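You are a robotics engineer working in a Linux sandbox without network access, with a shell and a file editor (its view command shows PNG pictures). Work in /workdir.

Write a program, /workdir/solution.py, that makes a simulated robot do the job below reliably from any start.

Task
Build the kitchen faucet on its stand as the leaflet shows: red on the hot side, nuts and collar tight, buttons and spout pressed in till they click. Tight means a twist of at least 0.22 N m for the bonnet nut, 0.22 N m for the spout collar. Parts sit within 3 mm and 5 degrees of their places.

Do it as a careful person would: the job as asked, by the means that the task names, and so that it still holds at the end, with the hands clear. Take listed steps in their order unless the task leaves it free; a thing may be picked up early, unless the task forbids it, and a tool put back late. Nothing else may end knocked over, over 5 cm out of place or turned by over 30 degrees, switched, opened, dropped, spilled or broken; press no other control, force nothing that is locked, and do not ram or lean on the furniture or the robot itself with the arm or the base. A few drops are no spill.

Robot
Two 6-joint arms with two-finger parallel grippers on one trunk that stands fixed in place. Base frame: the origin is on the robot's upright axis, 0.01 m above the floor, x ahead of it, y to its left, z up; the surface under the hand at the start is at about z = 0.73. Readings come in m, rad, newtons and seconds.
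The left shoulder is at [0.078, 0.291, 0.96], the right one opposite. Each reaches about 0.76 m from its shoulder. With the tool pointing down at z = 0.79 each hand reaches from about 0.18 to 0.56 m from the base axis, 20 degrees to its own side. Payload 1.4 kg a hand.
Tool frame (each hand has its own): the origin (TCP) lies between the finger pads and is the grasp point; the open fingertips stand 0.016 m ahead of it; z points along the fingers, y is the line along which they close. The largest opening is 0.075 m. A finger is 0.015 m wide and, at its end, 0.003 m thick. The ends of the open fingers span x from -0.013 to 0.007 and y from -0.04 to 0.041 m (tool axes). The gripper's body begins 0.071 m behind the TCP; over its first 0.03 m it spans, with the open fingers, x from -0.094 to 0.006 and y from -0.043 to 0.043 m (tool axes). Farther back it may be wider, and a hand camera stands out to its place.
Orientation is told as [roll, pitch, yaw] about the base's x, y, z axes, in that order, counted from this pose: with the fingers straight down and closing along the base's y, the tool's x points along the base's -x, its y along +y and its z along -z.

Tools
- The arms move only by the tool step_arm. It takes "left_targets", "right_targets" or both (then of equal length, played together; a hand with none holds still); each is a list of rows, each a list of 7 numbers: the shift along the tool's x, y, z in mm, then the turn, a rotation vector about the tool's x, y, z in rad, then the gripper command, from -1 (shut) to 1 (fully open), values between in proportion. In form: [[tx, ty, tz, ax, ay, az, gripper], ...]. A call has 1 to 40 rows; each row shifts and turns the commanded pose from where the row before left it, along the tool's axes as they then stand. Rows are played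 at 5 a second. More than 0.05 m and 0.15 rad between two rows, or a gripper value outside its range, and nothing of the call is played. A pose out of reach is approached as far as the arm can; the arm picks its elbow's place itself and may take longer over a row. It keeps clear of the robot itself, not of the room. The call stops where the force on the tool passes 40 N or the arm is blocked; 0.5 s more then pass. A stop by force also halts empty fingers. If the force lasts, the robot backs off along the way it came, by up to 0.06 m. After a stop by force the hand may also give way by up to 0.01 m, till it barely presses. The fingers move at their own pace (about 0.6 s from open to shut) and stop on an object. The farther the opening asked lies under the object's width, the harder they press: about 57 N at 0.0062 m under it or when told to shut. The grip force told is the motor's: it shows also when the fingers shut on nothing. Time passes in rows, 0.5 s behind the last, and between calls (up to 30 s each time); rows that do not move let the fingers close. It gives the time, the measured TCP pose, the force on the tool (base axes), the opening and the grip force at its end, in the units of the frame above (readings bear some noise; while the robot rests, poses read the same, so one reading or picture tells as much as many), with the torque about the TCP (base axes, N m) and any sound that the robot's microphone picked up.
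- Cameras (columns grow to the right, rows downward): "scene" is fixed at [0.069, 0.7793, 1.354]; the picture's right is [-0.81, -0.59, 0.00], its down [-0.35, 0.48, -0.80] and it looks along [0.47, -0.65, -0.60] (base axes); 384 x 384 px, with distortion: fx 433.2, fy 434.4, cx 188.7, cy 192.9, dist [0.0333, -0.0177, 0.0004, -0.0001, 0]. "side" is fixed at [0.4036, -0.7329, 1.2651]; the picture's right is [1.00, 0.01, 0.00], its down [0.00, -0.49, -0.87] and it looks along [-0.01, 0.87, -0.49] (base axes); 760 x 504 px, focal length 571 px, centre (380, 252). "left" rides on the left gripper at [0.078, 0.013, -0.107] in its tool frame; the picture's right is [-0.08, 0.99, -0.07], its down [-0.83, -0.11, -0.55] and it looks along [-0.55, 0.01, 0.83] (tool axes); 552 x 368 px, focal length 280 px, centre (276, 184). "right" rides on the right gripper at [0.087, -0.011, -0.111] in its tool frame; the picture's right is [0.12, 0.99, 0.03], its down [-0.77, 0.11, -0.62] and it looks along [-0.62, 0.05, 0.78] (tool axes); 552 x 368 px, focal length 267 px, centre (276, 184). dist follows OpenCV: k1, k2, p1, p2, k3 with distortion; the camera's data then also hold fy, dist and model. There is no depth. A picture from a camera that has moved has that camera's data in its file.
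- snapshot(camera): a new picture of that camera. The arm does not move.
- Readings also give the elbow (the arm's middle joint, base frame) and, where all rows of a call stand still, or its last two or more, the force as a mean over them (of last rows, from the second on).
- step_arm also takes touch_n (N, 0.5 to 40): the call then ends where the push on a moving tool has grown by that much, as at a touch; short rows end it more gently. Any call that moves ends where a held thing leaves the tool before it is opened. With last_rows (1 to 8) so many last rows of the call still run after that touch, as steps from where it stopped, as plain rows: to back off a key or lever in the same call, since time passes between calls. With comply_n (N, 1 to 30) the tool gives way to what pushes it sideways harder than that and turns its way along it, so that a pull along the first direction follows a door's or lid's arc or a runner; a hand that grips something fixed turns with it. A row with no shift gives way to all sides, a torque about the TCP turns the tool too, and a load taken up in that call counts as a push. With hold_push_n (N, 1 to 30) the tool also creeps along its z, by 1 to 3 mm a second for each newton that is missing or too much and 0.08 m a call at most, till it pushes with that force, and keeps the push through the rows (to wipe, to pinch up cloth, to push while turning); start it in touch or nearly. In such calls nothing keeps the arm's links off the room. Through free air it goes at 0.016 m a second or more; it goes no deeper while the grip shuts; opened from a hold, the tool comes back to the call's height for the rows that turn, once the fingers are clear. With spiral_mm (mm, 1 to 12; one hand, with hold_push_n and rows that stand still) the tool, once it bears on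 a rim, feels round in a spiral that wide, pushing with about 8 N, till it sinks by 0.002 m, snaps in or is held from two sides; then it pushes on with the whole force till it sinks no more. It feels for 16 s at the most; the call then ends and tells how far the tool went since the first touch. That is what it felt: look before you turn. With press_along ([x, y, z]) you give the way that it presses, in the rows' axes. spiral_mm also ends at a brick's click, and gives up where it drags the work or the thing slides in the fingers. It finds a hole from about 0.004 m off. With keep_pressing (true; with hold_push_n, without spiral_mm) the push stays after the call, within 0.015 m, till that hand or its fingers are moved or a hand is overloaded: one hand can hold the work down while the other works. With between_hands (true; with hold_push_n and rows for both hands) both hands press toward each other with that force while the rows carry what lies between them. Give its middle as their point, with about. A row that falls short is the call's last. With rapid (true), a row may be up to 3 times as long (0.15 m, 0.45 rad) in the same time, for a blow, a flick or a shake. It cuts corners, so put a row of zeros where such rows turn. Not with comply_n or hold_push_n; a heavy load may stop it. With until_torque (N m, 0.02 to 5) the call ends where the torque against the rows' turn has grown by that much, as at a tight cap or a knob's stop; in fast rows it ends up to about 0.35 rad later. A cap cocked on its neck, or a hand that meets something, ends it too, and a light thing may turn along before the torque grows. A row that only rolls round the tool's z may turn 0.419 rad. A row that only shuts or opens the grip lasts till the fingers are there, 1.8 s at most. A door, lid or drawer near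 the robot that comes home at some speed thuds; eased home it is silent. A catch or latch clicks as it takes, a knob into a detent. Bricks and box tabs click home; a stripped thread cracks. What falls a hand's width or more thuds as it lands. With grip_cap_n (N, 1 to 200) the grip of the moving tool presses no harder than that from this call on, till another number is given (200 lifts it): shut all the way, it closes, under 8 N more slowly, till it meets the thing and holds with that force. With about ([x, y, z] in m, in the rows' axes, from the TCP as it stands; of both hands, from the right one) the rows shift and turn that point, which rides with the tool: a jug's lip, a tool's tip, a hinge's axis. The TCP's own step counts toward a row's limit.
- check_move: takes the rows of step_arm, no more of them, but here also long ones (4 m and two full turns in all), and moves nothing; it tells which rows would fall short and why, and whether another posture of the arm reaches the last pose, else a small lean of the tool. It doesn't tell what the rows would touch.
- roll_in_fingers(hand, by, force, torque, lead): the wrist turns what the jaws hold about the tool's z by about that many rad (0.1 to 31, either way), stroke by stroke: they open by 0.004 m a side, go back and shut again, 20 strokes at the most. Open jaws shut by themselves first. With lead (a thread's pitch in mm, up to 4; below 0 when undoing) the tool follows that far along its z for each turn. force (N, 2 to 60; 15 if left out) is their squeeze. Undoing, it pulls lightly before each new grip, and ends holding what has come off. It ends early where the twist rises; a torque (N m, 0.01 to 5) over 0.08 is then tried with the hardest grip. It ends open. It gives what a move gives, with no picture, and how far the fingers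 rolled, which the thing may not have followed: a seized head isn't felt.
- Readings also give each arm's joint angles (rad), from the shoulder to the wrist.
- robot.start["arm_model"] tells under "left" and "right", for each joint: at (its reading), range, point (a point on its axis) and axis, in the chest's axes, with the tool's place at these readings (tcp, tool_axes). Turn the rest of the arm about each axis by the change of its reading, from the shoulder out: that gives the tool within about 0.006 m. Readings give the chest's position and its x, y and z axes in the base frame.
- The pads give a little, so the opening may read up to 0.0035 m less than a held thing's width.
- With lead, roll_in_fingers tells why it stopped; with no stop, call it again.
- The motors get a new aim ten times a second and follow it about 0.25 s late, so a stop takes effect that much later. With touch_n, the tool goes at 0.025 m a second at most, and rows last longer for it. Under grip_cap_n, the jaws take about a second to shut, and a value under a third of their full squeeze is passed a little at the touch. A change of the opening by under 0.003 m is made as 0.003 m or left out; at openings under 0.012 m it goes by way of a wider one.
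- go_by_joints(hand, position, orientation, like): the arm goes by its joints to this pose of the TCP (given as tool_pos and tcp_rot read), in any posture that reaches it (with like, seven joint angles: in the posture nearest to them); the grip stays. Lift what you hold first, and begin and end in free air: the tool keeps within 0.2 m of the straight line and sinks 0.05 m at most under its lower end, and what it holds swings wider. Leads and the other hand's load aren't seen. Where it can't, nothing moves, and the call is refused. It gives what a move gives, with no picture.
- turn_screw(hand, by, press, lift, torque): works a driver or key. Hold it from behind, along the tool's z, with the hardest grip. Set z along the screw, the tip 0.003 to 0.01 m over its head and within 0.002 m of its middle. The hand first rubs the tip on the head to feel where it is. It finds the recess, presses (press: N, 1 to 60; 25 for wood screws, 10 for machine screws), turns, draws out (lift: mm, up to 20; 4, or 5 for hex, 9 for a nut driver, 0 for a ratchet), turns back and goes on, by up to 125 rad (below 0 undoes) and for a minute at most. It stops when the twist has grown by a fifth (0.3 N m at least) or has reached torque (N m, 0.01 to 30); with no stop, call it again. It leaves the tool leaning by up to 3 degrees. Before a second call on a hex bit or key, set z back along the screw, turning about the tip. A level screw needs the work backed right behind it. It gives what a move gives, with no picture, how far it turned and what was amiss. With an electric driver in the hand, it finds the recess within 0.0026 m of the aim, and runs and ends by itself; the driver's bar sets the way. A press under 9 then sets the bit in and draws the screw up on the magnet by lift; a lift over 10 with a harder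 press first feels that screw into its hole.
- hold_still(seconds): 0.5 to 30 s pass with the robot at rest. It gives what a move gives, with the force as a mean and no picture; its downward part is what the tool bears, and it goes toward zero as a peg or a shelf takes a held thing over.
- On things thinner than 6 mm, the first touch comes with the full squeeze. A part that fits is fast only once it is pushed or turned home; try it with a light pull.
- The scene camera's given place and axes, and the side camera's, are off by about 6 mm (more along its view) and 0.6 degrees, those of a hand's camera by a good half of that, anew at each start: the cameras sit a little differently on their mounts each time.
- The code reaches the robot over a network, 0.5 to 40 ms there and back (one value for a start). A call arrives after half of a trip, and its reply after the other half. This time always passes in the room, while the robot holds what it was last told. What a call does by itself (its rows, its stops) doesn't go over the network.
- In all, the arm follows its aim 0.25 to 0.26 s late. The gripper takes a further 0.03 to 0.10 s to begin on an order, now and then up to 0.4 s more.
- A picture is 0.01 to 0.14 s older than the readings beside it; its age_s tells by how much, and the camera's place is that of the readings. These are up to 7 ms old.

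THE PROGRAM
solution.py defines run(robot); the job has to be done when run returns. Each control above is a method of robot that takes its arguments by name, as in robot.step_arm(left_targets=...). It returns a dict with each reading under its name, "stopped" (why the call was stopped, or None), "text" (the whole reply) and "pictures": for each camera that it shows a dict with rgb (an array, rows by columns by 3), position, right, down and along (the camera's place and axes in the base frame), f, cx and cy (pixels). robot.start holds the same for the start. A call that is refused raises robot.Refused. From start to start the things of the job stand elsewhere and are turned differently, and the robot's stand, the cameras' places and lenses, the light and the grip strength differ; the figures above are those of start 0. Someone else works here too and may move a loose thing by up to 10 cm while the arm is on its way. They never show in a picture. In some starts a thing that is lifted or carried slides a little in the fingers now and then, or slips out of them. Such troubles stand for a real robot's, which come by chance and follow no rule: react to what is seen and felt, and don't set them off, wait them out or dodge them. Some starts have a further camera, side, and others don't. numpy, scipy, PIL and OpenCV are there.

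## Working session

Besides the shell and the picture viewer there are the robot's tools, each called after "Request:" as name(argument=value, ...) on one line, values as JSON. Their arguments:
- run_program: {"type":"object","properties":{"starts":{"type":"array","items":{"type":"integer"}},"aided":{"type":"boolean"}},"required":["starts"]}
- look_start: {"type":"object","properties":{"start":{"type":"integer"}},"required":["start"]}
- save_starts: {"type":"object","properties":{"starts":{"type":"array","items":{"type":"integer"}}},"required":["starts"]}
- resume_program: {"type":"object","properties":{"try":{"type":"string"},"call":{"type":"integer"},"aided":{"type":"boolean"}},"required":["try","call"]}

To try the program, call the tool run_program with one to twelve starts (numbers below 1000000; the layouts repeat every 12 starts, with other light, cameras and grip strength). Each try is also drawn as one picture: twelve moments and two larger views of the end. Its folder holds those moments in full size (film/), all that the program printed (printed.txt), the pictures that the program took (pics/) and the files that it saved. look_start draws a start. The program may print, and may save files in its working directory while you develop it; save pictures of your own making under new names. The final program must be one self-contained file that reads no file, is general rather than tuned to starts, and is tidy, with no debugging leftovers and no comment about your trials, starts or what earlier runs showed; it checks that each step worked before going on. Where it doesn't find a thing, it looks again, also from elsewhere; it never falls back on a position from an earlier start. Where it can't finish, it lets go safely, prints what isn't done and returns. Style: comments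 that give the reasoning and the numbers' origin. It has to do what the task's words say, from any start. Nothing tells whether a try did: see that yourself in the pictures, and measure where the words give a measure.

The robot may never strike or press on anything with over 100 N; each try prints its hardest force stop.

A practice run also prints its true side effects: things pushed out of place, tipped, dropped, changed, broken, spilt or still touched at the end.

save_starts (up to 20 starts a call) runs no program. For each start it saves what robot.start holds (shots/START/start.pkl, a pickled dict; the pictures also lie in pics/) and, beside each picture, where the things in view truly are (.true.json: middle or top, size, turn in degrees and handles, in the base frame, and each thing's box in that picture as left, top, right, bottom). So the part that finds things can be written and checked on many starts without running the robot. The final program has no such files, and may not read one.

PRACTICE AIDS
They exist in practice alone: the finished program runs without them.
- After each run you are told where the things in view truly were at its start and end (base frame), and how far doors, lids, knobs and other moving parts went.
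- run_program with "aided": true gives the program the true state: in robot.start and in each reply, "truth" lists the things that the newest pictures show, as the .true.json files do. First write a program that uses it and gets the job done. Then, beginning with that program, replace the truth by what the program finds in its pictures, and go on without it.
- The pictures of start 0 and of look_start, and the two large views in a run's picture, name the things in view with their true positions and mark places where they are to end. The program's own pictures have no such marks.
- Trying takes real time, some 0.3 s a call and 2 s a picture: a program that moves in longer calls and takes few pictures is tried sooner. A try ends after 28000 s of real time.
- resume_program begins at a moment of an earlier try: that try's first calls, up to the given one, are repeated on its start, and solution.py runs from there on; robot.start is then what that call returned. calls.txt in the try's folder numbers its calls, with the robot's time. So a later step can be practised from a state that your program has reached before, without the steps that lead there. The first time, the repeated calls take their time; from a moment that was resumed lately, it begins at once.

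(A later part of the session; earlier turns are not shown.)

```bash
cd /workdir && cat src/60_find.py
```

```text
# ---------------------------------------------------------------------------------------------
# Finding the things on the table
# ---------------------------------------------------------------------------------------------

class Plan:
    """The table seen from above: views projected onto a level plane and averaged, which
    leaves sharp only what lies at that plane's height."""

    def __init__(self, views, low, high, known=(), cell=1.25 * MM):
        self.views, self.low, self.cell = views, np.array(low), cell
        self.pictures = [view.weighted(known) for view in views]
        self.edge_maps = {}
        self.shape = tuple(np.ceil((np.array(high) - low) / cell).astype(int))

    def spot(self, index):
        return self.low + np.array(index) * self.cell

    def spots_every(self, step):
        return self.spot(np.dstack(np.indices(self.shape))[::step, ::step])

    def mean(self, height, feature):
        """Near and steep views count most."""
        weights = np.zeros(self.shape + (1,), np.float32)
        total = weights * feature(np.zeros((8, 8, 3), np.float32))[0, 0]
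        for view, picture in zip(self.views, self.pictures):
            ahead = view.eye[:2] + 0.3 * view.pose[:2, 2] - self.low
            a, b = (np.clip((ahead + s) / self.cell, 0, self.shape).astype(int) for s in (-0.33, 0.33))
            if (b - a).min() < 8:
                continue
            K = np.array([[view.f, 0, view.centre[0]], [0, view.f, view.centre[1]], [0, 0, 1]])
            M = K @ view.pose[:3, :3].T @ np.c_[[0, self.cell, 0], [self.cell, 0, 0],
                                               np.r_[self.spot(a), height] - view.eye]
            flat = cv2.warpPerspective(picture, M, (b - a)[::-1].tolist(),
                                       flags=cv2.INTER_LINEAR | cv2.WARP_INVERSE_MAP)
            found = feature(np.ascontiguousarray(flat[..., :3])) * flat[..., 3:]
            total[a[0]:b[0], a[1]:b[1]] += found
            weights[a[0]:b[0], a[1]:b[1]] += flat[..., 3:]
        return total / (weights + 0.05), weights[..., 0]

    def edges(self, height):
        """Edges as vectors at twice their angle, so that light-dark and dark-light add up."""
        def doubled(tones):
            gx, gy = (cv2.Scharr(tones, -1, d, 1 - d, scale=1 / 32) for d in (0, 1))
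            v = cv2.merge([cv2.transform(c, np.ones((1, 3))) for c in (gx * gx - gy * gy, 2 * gx * gy)])
            size = np.sqrt(cv2.magnitude(*cv2.split(v)))[..., None]
            return v / (size * (size + 2 * EDGE_CONTRAST) + 1e-9)

        if height not in self.edge_maps:
            self.edge_maps[height] = self.mean(height, doubled)[0]
        return self.edge_maps[height]

    def match(self, height, points, angles):
        """How well an outline (points, and the angles of their normals) about each cell lies
        on edges. Straight grain averages out."""
        n = int(norm(points).max() / self.cell) + 3
        cells = np.stack(np.mgrid[-n:n + 1, -n:n + 1], axis=-1)
        near = np.exp(-norm(cells[:, :, None] - points / self.cell) ** 2)
        return sum(cv2.filter2D(self.edges(height)[..., k], -1, near @ wave(2 * angles) / near.sum())
                   for k, wave in enumerate((np.cos, np.sin)))

    def rings(self, height, radius):
        a = np.arange(90) * np.pi / 45
        return self.match(height, radius * np.c_[np.cos(a), np.sin(a)], a)

    def squares(self, height, half):
        along, sides = (v.ravel() for v in np.meshgrid(np.linspace(-1, 1, 30), np.arange(4) * np.pi / 2))
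        return np.max([self.match(height, half * np.c_[np.cos(a) - along * np.sin(a),
                                                       np.sin(a) + along * np.cos(a)], a)
                       for a in sides + np.radians(np.arange(0, 90, 7.5))[:, None]], axis=0)

    def patches(self, height, hue):
        """By how much a spot of a button's size has more of a hue than what is round it."""
        mean, weights = self.mean(height, lambda tones: (tones @ np.float32(hue))[..., None])
        spot, around = (cv2.GaussianBlur(mean[..., 0] * (weights + 0.05), (0, 0), r / self.cell)
                        / (cv2.GaussianBlur(weights, (0, 0), r / self.cell) + 1e-3)
                        for r in (4 * MM, 14 * MM))
        return (spot - around) * weights / (weights + 0.05)

    def summits(self, score, count):
        index = np.argwhere((score == ndimage.maximum_filter(score, 15)) & (score > 0.02))
        return self.spot(index[np.argsort(-score[tuple(index.T)])[:count]])

    def rows_of_three(self, score, pitch):
        """The middles and yaws, best first, of three summits in a row."""
        score, found = ndimage.maximum_filter(score, 7) + 0.2 * score, []
        yaws = np.radians(np.arange(-90, 90, 0.5))
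        ways = np.c_[-np.sin(yaws), np.cos(yaws)] * pitch
        for spot in self.summits(score, 12):
            three = [ndimage.map_coordinates(score, (spot + s * ways - self.low).T / self.cell,
                                             order=1) for s in (-1, 0, 1)]
            merit = np.min(three, axis=0) + np.mean(three, axis=0)
            found.append((merit.max(), spot, [yaws[merit.argmax()]]))
        return [each[1:] for each in sorted(found, key=lambda each: -each[0])]


TABLE_AREA = (-0.1, -1.0), (0.9, 1.0)  # all that the hands can reach, and a little more


def table_height(views):
    """The height at which the views agree best on the wood's grain."""
    def grain(tones):
        grey = tones[..., 1]
        return np.clip(grey - cv2.blur(grey, (7, 7)), -0.01, 0.01)[..., None]

    plan, heights = Plan(views, *TABLE_AREA, cell=2 * MM), TABLE + np.arange(-24, 25, 3) * MM
    sharp = []
    for height in heights:
        mean, weights = plan.mean(height, grain)
        sharp.append(np.average(mean[..., 0] ** 2, weights=weights ** 2))
    top = np.maximum(np.array(sharp) - np.sort(sharp)[-4], 0)
    return np.average(heights, weights=top)


# The circles (radius, height over the table; mm) by which each kind stands out from above.
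RINGS = {"stand": [(15, 70), (10, 70)], "plate": [(15.3, 24)], "nut": [(19.1, 18), (7.7, 18)],
         "collar": [(17.8, 26), (10.2, 26), (21.4, 18)], "lever": [(16.9, 16), (5.2, 16), (19, 9)],
         "bell": [(20.8, 33), (8.1, 33), (24.2, 29)], "strip": [(10.7, 9)]}
HUES = {"red": (1, -0.8, -0.2), "blue": (-0.8, -0.2, 1)}
# The turn after which a part looks the same; the others are round.
PERIODS = {"cartridge": np.pi, "lever": 2 * np.pi, "spout": 2 * np.pi, "plate": np.pi}
REST = 12  # mm, the height of the two rests under the plate
# The merit that a fit must have: between that of the thing itself and that of its look-alikes.
LEAST_MERIT = {"stand": 0.4, "plate": 0.53, "strip": 0.5, "nut": 0.52, "button": 0.45,
               "collar": 0.41, "lever": 0.39, "bell": 0.36, "spout": 0.32, "cartridge": 0.33}


def has_colour(thing, views):
    """Whether its body has more of its hue than the wood round it."""
    more = [-1.0]
    for view in views:
        if view.shows(thing.point(0, 0, 9)[None])[0]:
            column, row = view.project(thing.point(0, 0, 9)).round().astype(int)
            hue = view.tones @ np.float32(HUES[thing.colour])
            more.append(hue[row - 2:row + 3, column - 2:column + 3].mean() - np.median(hue))
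    dbg('  hue', thing, max(more), thing.place * 1000)
    return max(more) > 0.1


class Scene:
    """What is known of the table and the things on it."""

    def __init__(self, arms, views):
        self.arms, self.views, self.things = arms, views, []
        self.size = 0.97  # kits come some percent smaller than the measured one
        self.rays = matched_rays(views)
        calibrate(arms, views, self.rays)
        self.table = table_height(views)
        # The shelf and the arms' feet, with the 18 mm that the robot wants to keep from them.
        robot = Shape().box(-150, 153, -448, 448, 827, 923)
        for arm in arms:
            robot.turned([(62, 900), (62, 1050)], *arm.foot[:2] / MM)
        self.robot, self.tall_things = robot.solids, []
        self.stand = self.bare = None
        self.missing = [("strip", None)] + [step[:2] for step in STEPS]
        self.last_seen = {}
        self.find_stand()

    def guesses(self, plan, kind, colour=None):
        """Spots that look like the thing from above, each with the yaws worth trying."""
        mm = MM * self.size
        yaws = np.arange(0, PERIODS.get(kind, 0.01), 0.2 if kind == "cartridge" else 0.1)
        if colour:
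            score = plan.patches(self.table + (9 if kind == "button" else 20) * mm, HUES[colour])
        elif kind == "spout":  # by the block that it stands in
            score = plan.squares(self.table + 26 * mm, 30 * mm)
        else:
            each = [plan.rings(self.table + h * mm, r * mm) for r, h in RINGS[kind]]
            score = (np.mean(each, axis=0) + np.min(each, axis=0)) / 2
        if kind in ("stand", "plate"):
            return plan.rows_of_three(score, PITCH * mm)[:2]
        if kind == "strip":
            return [((a + b) / 2, [-np.arctan2(*(a - b))])
                    for a, b in combinations(plan.summits(score, 8), 2)
                    if abs(norm(a - b) - 60 * mm) < 5 * mm]
        return [(spot, yaws) for spot in plan.summits(score, 3 if kind == "spout" else 7)]

    def best_views(self, thing, views, count):
        """The nearest views that show most of a thing."""
        near = sorted(views, key=lambda view: norm(view.eye - thing.place))[:3 * count]
        worth = [len(seen) / seen.most / norm(view.eye - thing.place) ** 2
                 for view in near for seen in [Sighting(thing, view, self.things)]]
        return [near[k] for k in np.argsort(worth)[::-1][:count] if worth[k] > 0.3 * max(worth)]

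    def find_stand(self):
        """The views still disagree by millimetres, so each judges by itself. The stand's long
        edges then make the calibration good enough for the small things."""
        tried = []
        for (spot, yaws), size in product(self.guesses(Plan(self.views, *TABLE_AREA), "stand"),
                                          (0.94, 0.97, 1.0)):
            stand = Thing("stand", pose([*spot, self.table], UP * yaws[0]), size)
            merits = [fit(copy(stand), [view], spread(3, 3, 0.3, 0.7))
                      for view in self.best_views(stand, self.views, 6)]
            tried.append((np.mean(merits + [0]), stand))
        self.stand = max(tried, key=FIRST)[1]
        self.things, self.size = [self.stand], self.stand.size
        self.adjust(seek=(5, 3, 2))
        views = self.best_views(self.stand, self.views, 6)
        dbg('  stand', [round(t[0], 2) for t in tried], merit_of([Sighting(self.stand, view) for view in views]))
        if merit_of([Sighting(self.stand, view) for view in views]) < LEAST_MERIT["stand"]:
            raise Trouble("the stand is not to be seen")

    def find(self, views, area=TABLE_AREA, also=()):
        """Adds the missing things that the views show to the known ones; also holds further
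        ways in which one may stand. Returns the places worth another look: near misses, then
        blind spots."""
        plan, groups, tried = Plan(views, *area, self.things), [also] if also else [], []
        for kind, colour in dict.fromkeys(self.missing):
            height = self.table + (kind == "plate") * REST * MM * self.size
            groups += [[Thing(kind, pose([*spot, height], UP * yaw), self.size, colour)
                        for yaw in yaws] for spot, yaws in self.guesses(plan, kind, colour)]
        for group in groups:
            kind, best = group[0].kind, self.best_views(group[0], views, 5)
            thing = max(group, key=lambda t: merit_of([Sighting(t, v) for v in best[:3]], 2))
            doubt = spread(3 if kind == "cartridge" else 1.5, 0.8, 0.05 + (kind == "spout"), 4)
            merit = fit(thing, best, doubt, self.things)
            if not thing.colour or has_colour(thing, best):
                tried.append((merit / LEAST_MERIT[kind], thing))
        tried.sort(key=lambda each: -each[0] * LEAST_MERIT[each[1].kind])
        for merit, thing in tried:
            if merit > 1 and thing.name in self.missing and self.has_room(thing):
                dbg('  found', thing, f'{merit:.2f}', thing.place * 1000)
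                self.add(thing)
        near_misses = [thing.place[:2] for merit, thing in tried
                       if merit > 0.75 and thing.name in self.missing and self.has_room(thing)]
        spots = plan.spots_every(16).reshape(-1, 2)
        seen = ndimage.uniform_filter(plan.mean(self.table, np.sign)[1], 32)[::16, ::16].ravel()
        reach = cdist(spots, [arm.foot[:2] for arm in self.arms]).min(axis=1)
        in_reach = (reach < 0.72) & ((spots[:, 0] > 0.19) | (np.abs(spots[:, 1]) > 0.48))
        order = np.argsort(seen + 2 * norm(spots - self.stand.place[:2]) ** 2)
        return near_misses + list(spots[order][in_reach[order]])

    def hot_side(self):
        """Reads the stand's labels by their colour and turns its frame so that they lie in
        front (-x). Returns the side (+1 or -1 along y) of the red one."""
        patch = np.array(list(product(range(37, 56), range(80, 124), [SLAB]))) * MM * self.size
        inks = {}  # by how much the letters' red, green and blue are brighter than the stand
        for x, y in product((-1, 1), repeat=2):
            points, found = apply(self.stand.pose, patch * [x, y, 1]), []
            for view in self.best_views(self.stand, self.views, 10):
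                shown = view.shows(points) & ~np.any(
                    [thing.hides(points + UP * MM, view.eye, 0) for thing in self.things], axis=0)
                if shown.mean() > 0.9:
                    column, row = view.project(points[shown]).round().astype(int).T
                    tones = view.tones[row, column]
                    letters = tones.sum(axis=1) >= np.percentile(tones.sum(axis=1), 80)
                    found.append(tones[letters].mean(axis=0) - tones[~letters].mean(axis=0))
            inks[x, y] = np.median(found or [np.zeros(3)], axis=0)
        front = max((-1, 1), key=lambda x: (inks[x, -1] + inks[x, 1]).sum())
        hot = max((1, -1), key=lambda y: inks[front, y] @ [1, 0, -1])
        dbg('labels', front, hot, [(v * 100).round() for v in inks.values()])
        self.stand.pose = self.stand.pose @ spin(2, np.pi * (front > 0))
        return -front * hot

    def find_bare_spots(self):
        """Spots on the table, each with its distance from all that is neither wood nor a known
        thing. Shadows change the wood's brightness, but hardly its hue."""
        plan = Plan(self.views, *TABLE_AREA, self.things, cell=4 * MM)
        tones, weights = plan.mean(self.table, lambda tones: tones)
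        hues = np.diff(tones) * ((weights + 0.05) / (weights + 1e-6))[..., None]
        wood = (norm(hues - np.median(hues[weights > 1], axis=0)) < 0.06) & (weights > 0.2)
        points = np.dstack([plan.spots_every(1), np.full(plan.shape, self.table + 0.012)])
        for thing in self.things:
            if thing.kind != "plate":  # which hides its rests
                wood |= thing.distance(points) < 0.015
        room = ndimage.distance_transform_edt(ndimage.median_filter(wood, 3)) * plan.cell
        self.wood = wood  # dbg(
        self.bare = np.dstack([points[..., :2], room])[::4, ::4].reshape(-1, 3)

    def add(self, thing):
        self.missing.remove(thing.name)
        self.things.append(thing)

    def lose(self, thing):
        if thing in self.things:
            self.things.remove(thing)
        self.missing.append(thing.name)
        self.last_seen[thing.name] = thing

    @property
    def headroom(self):
        """The height of the tallest thing whose place is not known."""
        return max([SHAPES[kind].skin[:, 2].max() for kind, _ in self.missing], default=0.0)

    def has_room(self, thing):
        core = np.array([thing.point(0, 0, z) for z in (5, 15)])
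        return all(other.distance(core).min() > 4 * MM for other in self.things
                   if {thing.kind, other.kind} != {"block", "spout"})

    def clearance(self, points, but=None, far=0.03):
        """How far points (in the last but one axis) keep from the things and the robot."""
        least = np.min([solid.distance(points) for solid in self.robot + self.tall_things], axis=0)
        middle = points.reshape(-1, 3).mean(axis=0)
        within = norm(points - middle).max() + far
        for thing in self.things:
            if thing is not but and norm(thing.place - middle) < within + thing.shape.radius:
                least = np.minimum(least, thing.distance(points, far))
        return least.min(axis=-1)

    def find_tall_things(self):
        """Whatever else stands high on the table, such as the leaflet, is only to be kept clear
        of: its hull is taken from the spots where matched sight lines meet."""
        self.tall_things = []
        first, ray_a, second, ray_b = self.rays
        poses = np.array([view.pose for view in self.views])
        a = np.einsum("nij,nj->ni", poses[first, :3, :3], ray_a)
        b = np.einsum("nij,nj->ni", poses[second, :3, :3], ray_b)
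        between, across = poses[second, :3, 3] - poses[first, :3, 3], np.cross(a, b)
        depth = (np.cross(between, b) * across).sum(axis=1) / norm(across) ** 2
        spots = poses[first, :3, 3] + a * depth[:, None]
        spots = spots[(norm(across) > 0.15) & (np.abs((between * unit(across)).sum(axis=1)) < MM)
                      & (depth > 0.15) & (spots[:, 2] > self.table + 0.015)]
        spots = spots[self.clearance(spots[:, None]) > 0.015]
        near = cdist(spots, spots)
        dense = (near < 0.03).sum(axis=1) > 6
        count, label = connected_components(near[dense][:, dense] < 0.05)
        for group in (spots[dense][label == k] for k in range(count)):
            if len(group) > 30 and norm(np.ptp(group, axis=0)) > 0.05:
                self.tall_things.append(Solid(np.r_[group, group * [1, 1, 0] + UP * self.table]))

    def adjust(self, seek=(), reaches=(2, 1.5, 1, 1)):
        """Refines the arms' calibration, the table's height, the kit's size and the things'
        places together: all things stand upright on one level table and are of one size.

        seek: for the first rounds, how far (mm) to search for each thing in each view."""
        for thing in self.things:
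            height = self.table + (thing.kind == "plate") * REST * MM * self.size
            thing.pose = pose([*thing.place[:2], height], UP * yaw_of(thing.pose))
        adjustment = Adjustment(self.arms, self.views,
                                [0.02, 0.03] + [0.02, 0.02, 0.1] * len(self.things))
        first, count = adjustment.first, len(adjustment.doubt)
        for turn, (far, reach) in enumerate([(far, 2) for far in seek] + [(0, r) for r in reaches]):
            if turn <= len(seek):
                seen = [(k, n, Sighting(thing, view, self.things))
                        for k, view in enumerate(self.views) for n, thing in enumerate(self.things)
                        if norm(thing.place - view.eye) < 0.6 and thing.kind not in ("spout", "strip", "block")]
            H, g = adjustment.meeting(self.rays, 0.7)
            for k, n, sighting in seen:
                thing = sighting.thing = self.things[n]
                if len(sighting) < (100 if far else 15):
                    continue
                if far:
                    step = search([sighting], spread(far, far / 3, 0.1, far / 10))
                    sighting.thing = thing.at(moved(thing.pose, step))
                dH, dg = sighting.equations(reach)
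                dg += dH[:, :6] @ gap(thing.pose, sighting.thing.pose)
                link = np.zeros((7, count))
                link[:6] = -carried(thing.place - sighting.view.eye) @ adjustment.link(k)
                link[[2, 6, 0, 1, 5], first + np.r_[0, 1, 2 + 3 * n + np.arange(3)]] = 1
                H, g = H + link.T @ dH @ link, g + link.T @ dg
            step = adjustment.step(H, g)
            self.table, self.size = self.table + step[0], self.size * (1 + step[1])
            for thing, (x, y, yaw) in zip(self.things, step[2:].reshape(-1, 3)):
                thing.pose = moved(thing.pose, [x, y, step[0], 0, 0, yaw])
                thing.size = self.size
```

```bash
cd /workdir && cat src/70_plan.py src/75_move.py
```

```text
# ---------------------------------------------------------------------------------------------
# Choosing grips and ways
# ---------------------------------------------------------------------------------------------

@cache
def hand_skin(arm, width):
    """Points on the fingers (opened by so many mm), the gripper, the wrist and the camera,
    which is a cube of 21 mm on a stick."""
    wrist = Shape().turned([(32, -100), (32, -200)], x=-44).solids[0].points
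    cube = apply(arm.mount, np.array(list(product((-12, 12), repeat=3))) * MM)
    spacings = np.r_[np.repeat([3, 8, 14, 16], 2), 20, 12] * MM
    return np.vstack([skin_of(*each) for each in zip(hand_solids(width * MM) + [wrist, cube], spacings)]
                     + [np.linspace(arm.mount[:3, 3], arm.mount[:3, 3] * UP, 8)])


THREADED = ("nut", "collar")


class Grip:
    """The tool's pose in a part's frame (given in mm and degrees) and the part's width there.

    The hand tilts about the line along which it closes, which leaves the pads upright and
    lengthens the reach. The fingertips' lowest edge comes to lie at the given height."""

    def __init__(self, part, width, height, yaw, tilt, x=0.0, y=0.0, cost=0.0):
        self.tilt, self.width = np.radians(tilt), width * MM * part.size
        self.tool = spin(2, np.radians(yaw)) @ spin(1, -self.tilt) @ FINGERS_DOWN
        tip = apply(self.tool, np.array([(1.5, 0, 16), (6.6, 0, 16), (-3.5, 0, 16)]) * MM)
        if part.kind == "spout":  # taken high over the table, so with the pads' middle
            tip = 0.3 * tip[:1]
        self.tool[:3, 3] = np.array([x, y, height]) * MM * part.size - [*tip[0, :2], tip[:, 2].min()]
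        self.cost = cost
        # The way (tool axes) on which the open hand comes and goes; the spout's arc is overhead.
        self.away = -UP if part.kind == "spout" else self.tool[2, :3]

    def backed(self, tool, distance):
        return tool @ pose(self.away * distance)


def grips_for(part, fine):
    tilts, yaws = range(-10, 60, 5), range(0, 360, 15)
    if part.kind == "plate":  # off its middle, its weight twists the grip
        across = [Grip(part, 58, 2.5, 90, tilt, y=y, cost=(y / 40) ** 2)
                  for tilt in range(-20, 50, 5) for y in range(-110, 111, 10)]
        # With one finger in an end hole the hand can tilt outward, and reaches much farther.
        return across + [Grip(part, 16, 0, yaw, tilt, y=121, cost=3) for tilt in tilts
                         for yaw in (0, 180) if not fine]
    if part.kind == "cartridge":  # by the neck, which stays out of the valve body
        return [Grip(part, 14.4, 29, yaw, tilt) for tilt in tilts for yaw in yaws[:12]]
    if part.kind == "lever":  # by the hub, with no finger on the handle
        tips = np.vstack([skin_of(corners, MM) for corners in hand_solids(38 * MM)[:2]])
        grips = [Grip(part, 38, 1.5, yaw, tilt) for tilt in tilts for yaw in yaws]
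        return [grip for grip in grips
                if part.shape.solids[2].distance(apply(grip.tool, tips)).min() > 3 * fine * MM]
    if part.kind == "spout":
        return [Grip(part, 19.4, z, yaw, tilt, cost=0.5) for z in (50, 65, 85, 105)
                for tilt in range(20, 66, 5) for yaw in yaws] + \
               [Grip(part, 19.4, 113 + 55 * np.sin(a), yaw, tilt, x=55 * np.cos(a) - 55, cost=a)
                for a in (0.1, 0.4, 0.7) for tilt in range(-20, 70, 5) for yaw in (0, 180)]
    width, heights = {"nut": (38.2, [3, 7]), "collar": (42.8, [4, 9]), "button": (21.8, [1]),
                      "bell": (49.5, [10, 18])}[part.kind]
    # At a tilt of 15 degrees the wrist stands right over the part and can turn it far.
    return [Grip(part, width, z, 0, tilt, cost=0.3 * k + (part.kind in THREADED) * (tilt / 15 - 1) ** 2)
            for tilt in tilts for k, z in enumerate(heights)]


def lifted(T, height):
    return pose(UP * height) @ T


def strain(arm, tools):
    """A cost of tool poses that grows toward the joints' ends, and is endless beyond."""
    q = inverse(arm.base, tools)
    slack = arm.slack(q)
    cost = (np.maximum(0.25 - slack, 0) / 0.2) ** 2 + 0.1 * q[..., 5] ** 2 + 0.5 * q[..., 4] ** 2
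    cost += (np.maximum(0.8 - bend_of(q), 0) / 0.2) ** 2  # a stretched arm moves coarsely
    return np.where(slack > 0.04, cost, np.inf)


def crowding(scene, arm, part, tool, away, opening):
    """A cost for want of room round a hand that comes to a pose against the direction away."""
    skin = hand_skin(arm, opening)
    tips, back = skin[skin[:, 2] >= -0.045], skin[skin[:, 2] < -0.045]
    room = min(scene.clearance(apply(tool, tips), part), apply(tool, back)[:, 2].min() - scene.table)
    for distance in (0, 0.02, 0.04):
        if room > -MM:
            room = min(room, scene.clearance(apply(tool, back + distance * away), part) - 4 * MM)
    return (max(8 * MM - room, 0) / (3 * MM)) ** 2 if room > -MM else np.inf


def best_turn(scene, arm, part, at, grip, rise, exact=True, limit=np.inf):
    """Of the tool poses that have a part at a pose in a grip: (cost, tool, opening) of the best.

    The hand must be able to rise from there, and should have room with its fingers open.
    Unless exact, the part may be turned about its axis."""
    @cache
    def own_cost(opening):
        skin = hand_skin(arm, opening)
        room = part.at(inv(grip.tool)).distance(skin)
        behind = room[skin[:, 2] < -0.045].min()
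        return (max(9 * MM - behind, 0) / (3 * MM)) ** 2 if room.min() > 2 * MM else np.inf

    period = PERIODS.get(part.kind) if exact or part.kind == "plate" else None
    turns = wrap(np.arange(0, 2 * np.pi - 0.01, period or np.pi / 12))
    tools = at @ spin(2, turns) @ grip.tool
    costs = np.maximum(strain(arm, tools), strain(arm, lifted(tools, rise)))
    costs += (part.kind == "spout") * turns ** 2
    foot = (inv(grip.tool @ arm.mount) @ [0, 0, -0.015, 1])[1:3]  # must be in the picture
    costs += (max(abs(foot[0] / foot[1]) - 0.45, 0) / 0.1) ** 2
    best, others = (np.inf, None, None), [thing for thing in scene.things if thing is not part]
    for k, (spare, cost) in product(np.argsort(costs), ((20, 0), (12, 0.5), (7, 1.5))):
        cost, opening = cost + costs[k], min(round(grip.width / MM + spare), 75)
        if cost < limit:
            cost += own_cost(opening)
        if cost < limit:
            cost += crowding(scene, arm, part, tools[k], grip.away, opening)
        if cost < limit:
            marks = apply(tools[k] @ inv(grip.tool), part.shape.edges[::12, :3] * part.size)
            eye = (tools[k] @ arm.mount)[:3, 3]
            cost += 20 * np.any([thing.hides(marks, eye, -MM) for thing in others], axis=0).mean() ** 3
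        if cost < limit:
            best, limit = (cost, tools[k], opening * MM), cost
    return best


def plan_carry(scene, part, start, goal, rise, fine=True, exact=False, limit=40):
    """The best way to take a part at one pose and have it at another in the same grip, as
    (cost, arm, grip). For fine work the camera has to look steeply down."""
    best = (np.inf, None, None)
    for grip in sorted(grips_for(part, fine), key=lambda grip: grip.cost + abs(grip.tilt)):
        for arm in scene.arms:
            cost = grip.cost + (grip.tilt / (0.4 if fine else 1.0)) ** 4
            for at, up, same, weight in ((goal, rise, fine or exact, 1 + fine),
                                         (start, draw_out(scene, part), True, 1)):
                if cost < limit and at is not None:
                    cost += weight * best_turn(scene, arm, part, at, grip, up, same,
                                               (limit - cost) / weight)[0]
            if cost < limit:
                best, limit = (cost, arm, grip), cost
    return best


def ease_of(scene, part, at, limit=40):
    """The cost of just taking a part at a pose."""
    return plan_carry(scene, part, at, None, 0, False, limit=limit)[0]


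def plan_slide(scene, part, limit):
    """The best way to slide a part, with the shut fingertips on its top, to where it can be
    taken: (cost, arm, tool pose, shift)."""
    best, top = (np.inf, None, None, None), part.shape.skin[:, 2].max() / MM
    tools = np.array([part.pose @ Grip(part, 0, top, yaw, tilt).tool
                      for yaw in range(0, 360, 15) for tilt in range(-10, 60, 5)])

    def hand_cost(arm, tool):
        cost = float(strain(arm, tool))
        return cost + crowding(scene, arm, part, tool, tool[2, :3], 0) if cost < limit else np.inf

    hands = sorted([(hand_cost(arm, tool) + tool[2, 2] + 1, arm, tool) for arm in scene.arms
                    for tool in tools[np.isfinite(strain(arm, tools))]], key=FIRST)[:30]
    body = apply(part.pose, part.shape.skin * part.size)
    for length, angle in product((0.015, 0.025, 0.04), np.arange(12) * np.pi / 6):
        shift = length * np.array([np.cos(angle), np.sin(angle), 0])
        room = scene.clearance(body + np.linspace(0, 1, 5)[:, None, None] * shift, part)
        if not hands or room[1:].min() < min(room[0], 3 * MM):
            continue
        cost, arm, tool = min([((cost + hand_cost(arm, pose(shift) @ tool)) / 4 + 40 * length, arm, tool)
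                               for cost, arm, tool in hands], key=FIRST)
        if cost < limit:
            cost += ease_of(scene, part, pose(shift) @ part.pose, limit - cost)
        if cost < limit:
            best, limit = (cost, arm, tool, shift), cost
    return best


def draw_out(scene, part):
    """How far straight up a part comes free; the spout stands deep in its block."""
    return 0.045 if part.kind == "spout" and part.place[2] < scene.table + 0.02 else 0.02


def free_places(scene, part, arms, count):
    """Poses on bare wood, best first, where these arms can take a part with ease."""
    if part.kind == "plate":  # too long for that: across two of the valve bodies
        return [scene.stand.pose @ pose(np.array([0, y, RIM]) * MM * part.size) for y in (50, -50)]
    spots = np.c_[scene.bare[:, :2], np.full(len(scene.bare), scene.table)]
    room = np.minimum(scene.bare[:, 2], scene.clearance(spots[:, None] + 0.008 * UP, part, 0.12)) \
        - norm(part.shape.skin[:, :2]).max()
    costs = (np.maximum(0.06 - room, 0) / 0.02) ** 2 + 2 * norm(spots - part.place) \
        + sum(((norm(spots[:, :2] - arm.foot[:2]) - 0.36) / 0.11) ** 4 for arm in arms)
    costs[(room < 0.01) | (scene.clearance(spots[:, None] + 0.12 * UP, far=0.12) < 0.11)] = np.inf
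    places = []
    while len(places) < count and np.isfinite(costs.min()):
        places.append(pose(spots[costs.argmin()]))
        costs[norm(spots - spots[costs.argmin()]) < 0.06] = np.inf
    return places


# ---------------------------------------------------------------------------------------------
# Moving through free air, and looking
# ---------------------------------------------------------------------------------------------

FOREARM = np.array(list(product(np.linspace(0, 275, 7), (-35, 35), (0, 90)))) * MM
BERTH = 0.028  # m that a travelling arm keeps from things, since it trails and cuts corners


def thinned(points, spacing):
    return points[np.unique((points / spacing).round(), axis=0, return_index=True)[1]]


def room_along(scene, arm, path):
    """The clearance of the arm and its load at each posture."""
    hand = thinned(hand_skin(arm, round(max(arm.width, (arm.jaws + 1) * OPENING / 2) / MM)), 0.015)
    if arm.load:
        hand = np.r_[hand, apply(arm.hold, thinned(arm.load.shape.skin, 0.01) * arm.load.size)]
    frames = chain(arm.base, path)
    points = np.concatenate([skin @ F[:, :3, :3].transpose(0, 2, 1) + F[:, None, :3, 3]
                             for F, skin in ((frames[2], FOREARM), (frames[6], hand))], axis=1)
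    floor = scene.table + scene.headroom
    return np.minimum(scene.clearance(points), points[..., 2].min(axis=1) - floor)


def raised(arm, q, height):
    """A posture with the hand that much higher: straight up as far as the arm can, and on
    from there with the shoulder."""
    heights = np.linspace(height, 0, 9)
    above = inverse(arm.base, np.array([lifted(forward(arm.base, q), h) for h in heights]))
    k = np.argmax(np.r_[arm.slack(above[:-1]) > 0.04, True])
    return above[k] + np.eye(6)[1] * (height - heights[k]) / jacobian(arm.base, above[k])[2, 1]


def travel(scene, arm, goal):
    """Goes to a posture by the shortest way that keeps clear, rising or drawing in on it."""
    for other in scene.arms:
        if other is not arm and goal is not arm.parking and norm(other.q - other.parking) > 0.2:
            travel(scene, other, other.parking)
    if not arm.aim_known:
        arm.fix_aim()
    ends, arm.trim = (arm.q, goal), np.zeros(6)
    stops = []
    for q in ends:
        drawn_in = np.r_[q[0], arm.parking[1:4], q[4:]]
        stops += [q] + [raised(arm, q, h) for h in (0.03, 0.07, 0.12, 0.2)] + [drawn_in]
        stops += [(stops[-3] + drawn_in) / 2, drawn_in - [0, 0.1, 0.45, -0.4, 0, 0]]
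    last = len(stops) // 2

    @cache
    def leg(a, b):
        count = int(3 * arm.rows(np.linspace(stops[a], stops[b], 4)).sum()) + 2
        return np.linspace(stops[a], stops[b], count)[1:] if a != b else np.zeros((0, 6))

    @cache
    def spare(a, b):
        """Close to its ends a way need only gain clearance."""
        if a == b:
            return 0.0
        tips = forward(arm.base, leg(a, b))[:, :3, 3]
        need = np.min([room - 2 * MM + 0.15 * np.maximum(norm(tips - tip) - 0.04, 0)
                       for room, tip in zip(end_rooms, end_tips)], axis=0)
        return min((room_along(scene, arm, leg(a, b)) - np.minimum(need, BERTH)).min(),
                   arm.slack(leg(a, b)).min() - min(arm.slack(ends[0]), 0), 0.0)

    end_rooms = room_along(scene, arm, np.array(ends))
    end_tips = forward(arm.base, np.array(ends))[:, :3, 3]
    ways = [((0, a), (a, b), (b, last)) for a in range(last) for b in range(last, len(stops))]
    # Someone may have moved a thing into the way, so a long one should lie high.
    low = forward(arm.base, np.array(stops))[:, 2, 3] < scene.table + 0.095
    low = 12 * low * (norm(np.diff(end_tips[:, :2], axis=0)) > 0.06)
    ways.sort(key=lambda way: sum(len(leg(a, b)) + 6 * (a != b) for a, b in way)
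              + low[list(way[1])].sum())
    for short in (0, 4 * MM, 10 * MM):
        for way in ways:
            if all(spare(*way[k]) >= -short for k in (0, 2, 1)):
                dbg('   travel', arm.side, way, short, end_rooms * 1000)
                return arm.follow(*[leg(a, b) for a, b in way if a != b])
    raise Trouble(f"there is no clear way for the {arm.side} arm")


def viewpoints(scene, spot, count):
    """(arm, posture) pairs from which empty hands see a spot, from different sides."""
    found = []
    sides, slopes, rolls, stretches = (v.ravel() for v in np.meshgrid(
        np.arange(12) * np.pi / 6, np.radians([15, 30, 45]), np.arange(16) * np.pi / 8, (1, 1.25, 1.6)))
    # The spot is put 13 degrees above the picture's middle, away from the fingers.
    cameras = spin(2, sides) @ spin(1, slopes + np.pi) @ spin(2, rolls)
    cameras[:, :3, 3] = spot - cameras[:, :3, 2] * 0.23 * stretches[:, None]
    eyes, cameras = cameras[:, :3, 3], cameras @ spin(0, -0.23)
    hidden = {tuple(eye): any(t.hides(spot[None], eye, 5 * MM)[0] for t in scene.things
                              if t.distance(spot[None])[0] > 8 * MM)
              for eye in np.unique(eyes, axis=0)}
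    arms = [arm for arm in scene.arms if not arm.load]
    postures = np.array([inverse(arm.base, cameras @ inv(arm.mount)) for arm in arms])
    costs = np.array([strain(arm, cameras @ inv(arm.mount)) for arm in arms]) \
        + 2 * stretches + 4 * (slopes - 0.45) ** 2 + [5 * hidden[tuple(eye)] for eye in eyes]
    while len(found) < count and np.isfinite(costs.min()):
        a, k = np.unravel_index(costs.argmin(), costs.shape)
        costs[a, k] = np.inf
        if room_along(scene, arms[a], postures[a, k:k + 1])[0] > BERTH:
            found.append((arms[a], postures[a, k]))
            costs += 6 * np.exp(-(norm(unit(eyes - spot) - unit(eyes[k] - spot)) / 0.4) ** 2)
            costs[a] -= 0.5
    return sorted(found, key=lambda each: (each[0].side, each[1][5]))


def look_at(scene, spot, count=3):
    views = []
    for arm, posture in viewpoints(scene, spot, count):
        with suppress(Trouble):
            travel(scene, arm, posture)
            if arm.width > 0.02:
                arm.set_grip(4 * MM)
            views.append(arm.look())
    with suppress(Trouble):  # without common marks the readings have to do
        register(scene.arms, scene.views, views)
    return views


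def seek_out(scene, views, area, rounds, also=()):
    """Adds views of an area to the list till the missing things are found there."""
    visited = [(9, 9)]
    for left in range(rounds, -1, -1):
        spots = scene.find(views, area, also) if views else [np.mean(area, axis=0)]
        spots = [spot for spot in spots if norm(np.array(visited) - spot).min() > 0.06]
        if not (scene.missing and left and spots):
            return
        dbg('SEARCH', scene.missing, spots[0] * 1000)
        visited.append(spots[0])
        views += look_at(scene, np.r_[spots[0], scene.table + 0.02])


# Tool poses for the first sweep, as (reach, height, tilt, yaw, roll): above all that stands on
# the table, and as unlike each other as can be, which is what calibration needs.
SWEEP = [(0.29, 0.96, -0.15, 0.0, 0.2), (0.43, 1.0, 0.3, 1.3, 0.0), (0.33, 0.98, 0.25, -0.3, -0.25),
         (0.43, 1.0, 0.2, -1.3, 0.1), (0.29, 0.96, -0.1, 0.5, -0.1), (0.45, 1.0, 0.3, 0.0, 0.15)]


def sweep(arms, first):
    """Each hand in turn takes pictures all over its side of the table."""
    def go(arm, q):
        arm.follow(np.linspace(arm.q, q, 12)[1:])

    views = []
    for arm in arms:
        arm.fix_aim()
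    go(arms[0], arms[0].parking)
    for arm in arms[::-1]:
        own = []
        for k, bearing in enumerate(np.linspace(-0.75, 1.7, 15) * np.sign(arm.parking[0])):
            reach, height, tilt, yaw, roll = SWEEP[(first + k) % len(SWEEP)]
            arm.set_grip(OPENING if k < 3 else 4 * MM, wait=False)  # shut fingers hide less
            go(arm, inverse(arm.base, pose(arm.foot * [1, 1, 0], UP * bearing)
                            @ pose([reach, 0, height], [0, -tilt, 0]) @ spin(0, roll)
                            @ spin(2, yaw) @ FINGERS_DOWN))
            own.append(arm.look())
        go(arm, arm.parking)
        find_mount(arm, own[:3])
        views += own
    for view in views:
        view.place_camera()
    return views
```

```bash
cd /workdir && cat src/80_hand.py src/90_job.py
```

```text
# ---------------------------------------------------------------------------------------------
# Taking parts and fitting them
# ---------------------------------------------------------------------------------------------

def gauge(sideways, height, lean, yaw):
    """Takes a miss (shift, turn) to shares of the mm and degrees that are allowed."""
    return inv(np.sqrt(spread(sideways, height, lean, yaw)))


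def within(gauge, miss):
    return np.abs(gauge @ miss).max() < 1


def steer(arm, point, miss, gauge):
    """Nudges those joints that promise to leave least of a miss at a point; each joint that
    moves adds its scatter."""
    J, miss, options = gauge @ jacobian(arm.base, arm.q, point), gauge @ miss, []
    for used in list(product((0, 1), repeat=6))[1:]:
        A = J * used
        change = np.linalg.solve(A.T @ A + np.eye(6) / 0.1 ** 2, A.T @ miss)
        scatter = norm(A.T) * (0.7 * SCATTER + 0.1 * np.abs(change))
        options.append((norm(np.r_[A @ change - miss, scatter]), change))
    arm.nudge(min(options, key=FIRST)[1])


def settle(arm, goal, gauge, tries=8):
    """Corrects by the readings until the tool is at a pose."""
    for _ in range(tries):
        miss = gap(arm.tool, goal)
        if within(gauge, miss):
            break
        steer(arm, goal[:3, 3], miss, gauge)


def slipping(tool, part, shift, turn, roll):
    """The covariance of a held part's pose: between the pads it can only slide and swivel
    (by so many mm and degrees), or roll about its own axis."""
    x, y, z = tool[:3, :3].T
    modes = np.array([np.r_[x * shift * MM, 0, 0, 0], np.r_[z * shift * MM, 0, 0, 0],
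                      carried(part.place - tool[:3, 3]) @ np.r_[0, 0, 0, y * np.radians(turn)],
                      np.r_[0, 0, 0, part.pose[:3, 2] * np.radians(roll)]])
    droop = 0.3 + 12 * abs((part.place - tool[:3, 3]) @ y)  # a part held by its end
    return modes.T @ modes + spread(0.4, 1.5 * droop, droop, droop)


def sight_loose(scene, arm, part, doubt):
    """Looks at a part on the table and puts it where it is seen."""
    view, seen = arm.look(), part.at(pose(part.place, UP * yaw_of(part.pose)))
    others = [thing for thing in scene.things if thing is not part]
    merit = fit(seen, [view], spread(doubt, 2, 0.3 + (part.kind == "spout"), doubt), others)
    dbg('  loose', part, f'{merit:.2f}', gap(part.pose, seen.pose) * 1000); note(view, seen)
    if merit < 0.85 * LEAST_MERIT[part.kind]:
        scene.lose(part)
        raise Trouble(f"the {part} is not where it was")
    part.pose = seen.pose


def sight_held(arm, view, others):
    """Finds the held part in a view, where it was in the fingers or where it has slid to."""
    part = arm.load
    part.pose = view.tool @ arm.hold
    slid = part.at(part.pose)
    merit = fit(part, [view], slipping(view.tool, part, 0.7, 0.4, 1.5), others)
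    merit_slid = fit(slid, [view], slipping(view.tool, slid, 3, 4, 5), others)
    if merit_slid > merit + 0.06:
        dbg('  SLID', f'{merit:.2f} {merit_slid:.2f}', gap(part.pose, slid.pose) * 1000)
        merit, part.pose, arm.hold = merit_slid, slid.pose, inv(view.tool) @ slid.pose
    return merit


def sight_grip(arm, others=()):
    """Finds out how the load really lies in the fingers."""
    view, part = arm.look(), arm.load
    part.pose = view.tool @ arm.hold
    merit = fit(part, [view], slipping(view.tool, part, 1.2, 0.7, 5), others)
    dbg('  held', f'{merit:.2f}', gap(arm.hold, inv(view.tool) @ part.pose) * 1000); note(view, part)
    arm.hold = inv(view.tool) @ part.pose


def grasp(scene, arm, part, grip):
    """Shuts the fingers on a part where it stands."""
    tool, opening = best_turn(scene, arm, part, part.pose, grip, draw_out(scene, part))[1:]
    planned = inv(grip.tool)
    part.pose, arm.grip = tool @ planned, grip

    def short_by(distance):
        return grip.backed(part.pose @ grip.tool, distance)

    arm.set_grip(opening, wait=False)
    travel(scene, arm, backed(arm, inverse(arm.base, tool), 0.045))
    sight_loose(scene, arm, part, 4)
    arm.follow(arm.line(short_by(0.025)))
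    settle(arm, short_by(0.025), gauge(2.5, 8, 2, 2), 4)
    arm.follow(arm.line(short_by(3 * MM)))
    for _ in range(4):
        settle(arm, short_by(0), gauge(1.5, 1.5, 1.5, 1.5), 5)
        sight_loose(scene, arm, part, 2)
        miss = gap(arm.tool, short_by(0))
        dbg('  pick miss', miss * 1000)
        if within(gauge(2, 2, 2, 4), miss):
            break
    if not within(gauge(5, 5, 5, 10), miss):
        raise Trouble(f"the hand does not get to the {part}")
    hold = inv(arm.tool) @ part.pose
    scene.things.remove(part)
    arm.set_grip(0, grip_cap_n=200)
    dbg('  width', arm.width, grip.width)
    if abs(arm.width - grip.width) > 5 * MM:
        raise Trouble(f"the fingers shut to {arm.width / MM:.0f} mm on the {part}")
    # The pads centre the part and set it square to themselves.
    arm.hold = moved(planned, gap(planned, hold) * [1, 0, 1, 0, 1, 0])
    arm.load, arm.load_width = part, arm.width


def pick_up(scene, arm, part, grip):
    grasp(scene, arm, part, grip)
    arm.follow(arm.line(lifted(arm.tool, draw_out(scene, part))), pace=0.3)
    sight_grip(arm)


def hover(scene, arm, goal, rise, exact):
    """Carries the load to so far over a pose; returns the tool's pose down there."""
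    tool = best_turn(scene, arm, arm.load, goal, arm.grip, rise, exact)[1]
    if tool is not None:
        tool = tool @ inv(arm.grip.tool) @ inv(arm.hold)
    if tool is None or arm.slack(inverse(arm.base, lifted(tool, rise))) < -0.05:
        raise Trouble(f"the {arm.side} hand cannot bring the {arm.load} there")
    travel(scene, arm, inverse(arm.base, lifted(tool, rise)))
    return tool


def set_down(scene, arm, goal):
    """Lowers the load to a place, and 5 mm more, by which the heights may be off."""
    part, tool = arm.load, hover(scene, arm, goal, 0.03, False)
    arm.follow(arm.line(lifted(tool, 10 * MM)), pace=0.5)
    settle(arm, lifted(tool, 10 * MM), gauge(3, 6, 1.5, 1.5), 4)
    arm.follow(arm.line(lifted(arm.tool, tool[2, 3] - arm.tool[2, 3] - 5 * MM)), pace=0.1)
    there = arm.tool @ arm.hold
    part.pose = pose([*there[:2, 3], goal[2, 3]], UP * yaw_of(there))
    let_go(arm)
    scene.things.append(part)


def backed(arm, q, distance):
    """A posture with the open hand that far back on its way to a grip."""
    if arm.grip and arm.grip.away[2] == -1:
        back = inverse(arm.base, arm.grip.backed(forward(arm.base, q), distance))
        if arm.slack(back) > 0:
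            return back
    return raised(arm, q, distance)


def let_go(arm):
    """Opens the fingers and draws them away."""
    arm.load = None
    arm.relax()
    arm.set_grip(arm.width + 0.014)
    arm.follow([backed(arm, arm.q, far) for far in np.linspace(0, 0.04, 5)[1:]], pace=0.5)


def slide(scene, arm, part, tool, shift):
    """Presses the shut fingertips on a part and draws it over the table."""
    to_tool = tool[:3, 3] - part.place

    def over(height):
        return pose(part.place + to_tool - tool[:3, 3] + UP * height) @ tool

    arm.grip = None
    arm.set_grip(0, wait=False)
    travel(scene, arm, raised(arm, inverse(arm.base, tool), 0.035))
    for doubt in (4, 2, 2):
        sight_loose(scene, arm, part, doubt)
        if doubt > 2:
            arm.follow(arm.line(over(7 * MM)))
        settle(arm, over(4 * MM), gauge(1.5, 3, 3, 3), 4)
    goal = over(-2 * MM)
    press = arm.effort(arm.q, -UP * 4)
    arm.follow(arm.line(goal), pace=0.1, lead=press)
    arm.follow(arm.line(pose(shift) @ goal), pace=0.08, lead=press + arm.effort(arm.q, 2 * unit(shift)))
    slid = (arm.tool - goal)[:3, 3] * [1, 1, 0]
    arm.follow([raised(arm, arm.q, height) for height in (0.01, 0.02, 0.03)], pace=0.5)
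    part.pose = pose(slid) @ part.pose
    dbg('SLIDE', shift * 1000, slid * 1000)
    sight_loose(scene, arm, part, 5)


def swivel(scene, arm, spout, grip, turn):
    """Turns the spout where it stands."""
    grasp(scene, arm, spout, grip)
    upright = pose((arm.tool @ arm.hold)[:3, 3])
    arm.follow([q for q in inverse(arm.base, upright @ spin(2, np.linspace(0, turn, 9)[1:])
                                   @ inv(upright) @ arm.tool) if arm.slack(q) > -0.1], pace=0.4)
    spout.pose = pose(spout.place, UP * yaw_of(arm.tool @ arm.hold))
    scene.things.append(spout)
    let_go(arm)

# ---------------------------------------------------------------------------------------------
# The job
# ---------------------------------------------------------------------------------------------

# The leaflet's steps as (kind, colour, side), with +1 for the hot side.
STEPS = [("plate", None, 0), ("cartridge", "red", 1), ("cartridge", "blue", -1),
         ("nut", None, 1), ("nut", None, -1), ("collar", None, 0),
         ("bell", None, 1), ("bell", None, -1), ("lever", None, 1), ("lever", None, -1),
         ("button", "red", 1), ("button", "blue", -1), ("spout", None, 0)]


def survey(arms):
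    """Calibrates the arms and finds the things; each one found improves the calibration."""
    try:
        scene = Scene(arms, sweep(arms, 0))
    except Trouble as trouble:
        print(f"Looking again, since {trouble}.")
        scene = Scene(arms, sweep(arms, 3))
    for _ in range(2):
        scene.find(scene.views)
        scene.adjust()
    scene.find_tall_things()
    seek_out(scene, scene.views, TABLE_AREA, 6)
    under = {"spout": "block", "plate": "rest"}
    scene.things += [Thing(under[t.kind], lifted(t.pose, scene.table - t.place[2]), t.size)
                     for t in scene.things if t.kind in under]
    scene.find_tall_things()
    scene.find_bare_spots()
    return scene


def locate(seat):
    """The part for a seat. One that got lost is sought where it was last, then everywhere."""
    scene, views = seat.scene, []
    lost = scene.last_seen.get(seat.name)
    if lost and seat.name in scene.missing:
        on_seat = [lost.at(lifted(seat.pose, height * MM) @ spin(2, turn))
                   for height in np.arange(0, seat.edges[0] + 2, 2)
                   for turn in (0, yaw_of(inv(seat.pose) @ lost.pose))]
        seek_out(scene, views, lost.place[:2] + [[-0.18], [0.18]], 3, on_seat)
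    if seat.name in scene.missing:
        seek_out(scene, views, TABLE_AREA, 8)
    parts = [thing for thing in scene.things if thing.name == seat.name]
    if not parts:
        raise Trouble(f"the {seat.name[0]} is not to be found")
    return max(parts, key=lambda part: (seat.bears(part),
                                        seat.side * scene.stand.local(part.place)[1]))


AWKWARD = 5  # the cost from which on it may pay to move a part before it is fitted


def make_way(scene, cost_now, limit):
    """Turns the spout in its block if that brings some cost under a limit."""
    best = (limit, None)
    for spout in [thing for thing in scene.things if thing.kind == "spout"]:
        stands = spout.pose
        for turn in np.radians([45, -45, 70, -70]):
            spout.pose = goal = stands @ spin(2, turn)
            then = cost_now(best[0])
            spout.pose = stands
            if then < best[0]:
                cost, arm, grip = plan_carry(scene, spout, stands, goal, 0, False, True)
                best = min(best, (then + cost / 4, arm, spout, grip, turn), key=FIRST)
    if best[1]:
        dbg('MAKE WAY', round(best[0], 1), best[1].side, round(np.degrees(best[3].tilt)), np.degrees(best[4]))
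        swivel(scene, *best[1:])
    return bool(best[1])


def set_free(scene, part):
    """Makes room round a part that is hard to take. False if there is no need or no way."""
    cost = min(ease_of(scene, part, part.pose), 40)
    if cost < AWKWARD + 2:
        return False
    if make_way(scene, lambda limit: ease_of(scene, part, part.pose, limit), cost - 4):
        return True
    if part.kind in ("cartridge", "plate"):  # the one would topple, the other leave its rest
        return False
    cost, arm, tool, shift = plan_slide(scene, part, cost - 4)
    if arm:
        dbg('FREE', round(cost, 1), arm.side, round(np.degrees(np.arccos(-tool[2, 2]))), shift * 1000, bend_of(inverse(arm.base, tool)).round(2))
        slide(scene, arm, part, tool, shift)
    return bool(arm)


def relay(seat, part, cost):
    """Moves a part to a place from which either hand can fit it at less than that cost."""
    scene = seat.scene
    nearest = [min(scene.arms, key=lambda arm: norm(arm.foot - place))
               for place in (part.place, seat.pose[:3, 3])]
    for place in free_places(scene, part, nearest, 3):
        first, arm, grip = plan_carry(scene, part, part.pose, place, 0.03, False)
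        if arm:
            there = best_turn(scene, arm, part, place, grip, 0.03, False)[1] @ inv(grip.tool)
            second = plan_carry(scene, part, there, seat.pose, seat.rise)[0]
            if first + second < cost - 2.5:
                dbg('RELAY', place[:2, 3] * 1000, arm.side, round(np.degrees(grip.tilt)), round(first, 1), round(second, 1))
                pick_up(scene, arm, part, grip)
                set_down(scene, arm, place)
                return True
    return False


def take(seat):
    """Gets the seat's part into a hand, on or over the seat. Returns the arm, or nothing if
    the part was only brought nearer."""
    scene, fine = seat.scene, seat.name[0] != "spout"  # the spout is turned once it stands
    for arm in scene.arms:
        if arm.load:
            sight_grip(arm)
            break
    else:
        part = seat.part = locate(seat)
        rise, fine = (0.01, True) if seat.bears(part) else (seat.rise, fine)

        def plan(limit):
            return plan_carry(scene, part, part.pose, seat.pose, rise, fine, limit=limit)

        cost, arm, grip = plan(60)
        dbg('PART', part, round(cost, 1), arm and (arm.side, round(np.degrees(grip.tilt))))
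        if cost > AWKWARD and part.kind == "spout":
            if make_way(scene, lambda limit: plan(limit)[0], min(cost, 40) - 4):
                return None
        elif cost > AWKWARD and not seat.bears(part):
            if set_free(scene, part) or relay(seat, part, cost):
                return None
        if not arm:
            raise Trouble(f"no hand can take the {part} where it is")
        if seat.bears(part):
            grasp(scene, arm, part, grip)
            return arm
        pick_up(scene, arm, part, grip)
    hover(scene, arm, seat.pose, seat.rise, fine)
    return arm


def recover(seat, keep_hold):
    """After a failed step: draws the hands clear and notes if the part's place is unknown.
    A part that is not to be kept in the hand is set down."""
    scene = seat.scene
    for arm in scene.arms:
        if arm.load and arm.width > 2 * MM:
            arm.follow([raised(arm, arm.q, seat.rise * t) for t in (0.25, 0.5, 0.75, 1)], pace=0.4)
            if keep_hold and arm.holds:
                return
            for place in free_places(scene, arm.load, [arm], 1):
                set_down(scene, arm, place)
        elif norm(arm.q - arm.parking) > 0.2:
            let_go(arm)
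    if seat.part and seat.part not in scene.things and scene.last_seen.get(seat.name) is not seat.part:
        scene.lose(seat.part)


def install(seat):
    scene, failures = seat.scene, 0
    for _ in range(12):
        try:
            arm = take(seat)
            if arm and Fitting(seat, arm).finish():
                scene.stand.shape = scene.stand.carrying(seat.part.at(seat.pose)).shape
                return
        except Trouble as trouble:
            failures += 1
            dbg('TROUBLE', trouble)
            with suppress(Trouble):
                recover(seat, keep_hold=failures % 2 or seat.name[0] == "spout")
            if failures == MOST_FAILURES:
                raise
    raise Trouble("it does not go home")


MOST_FAILURES = 8
```

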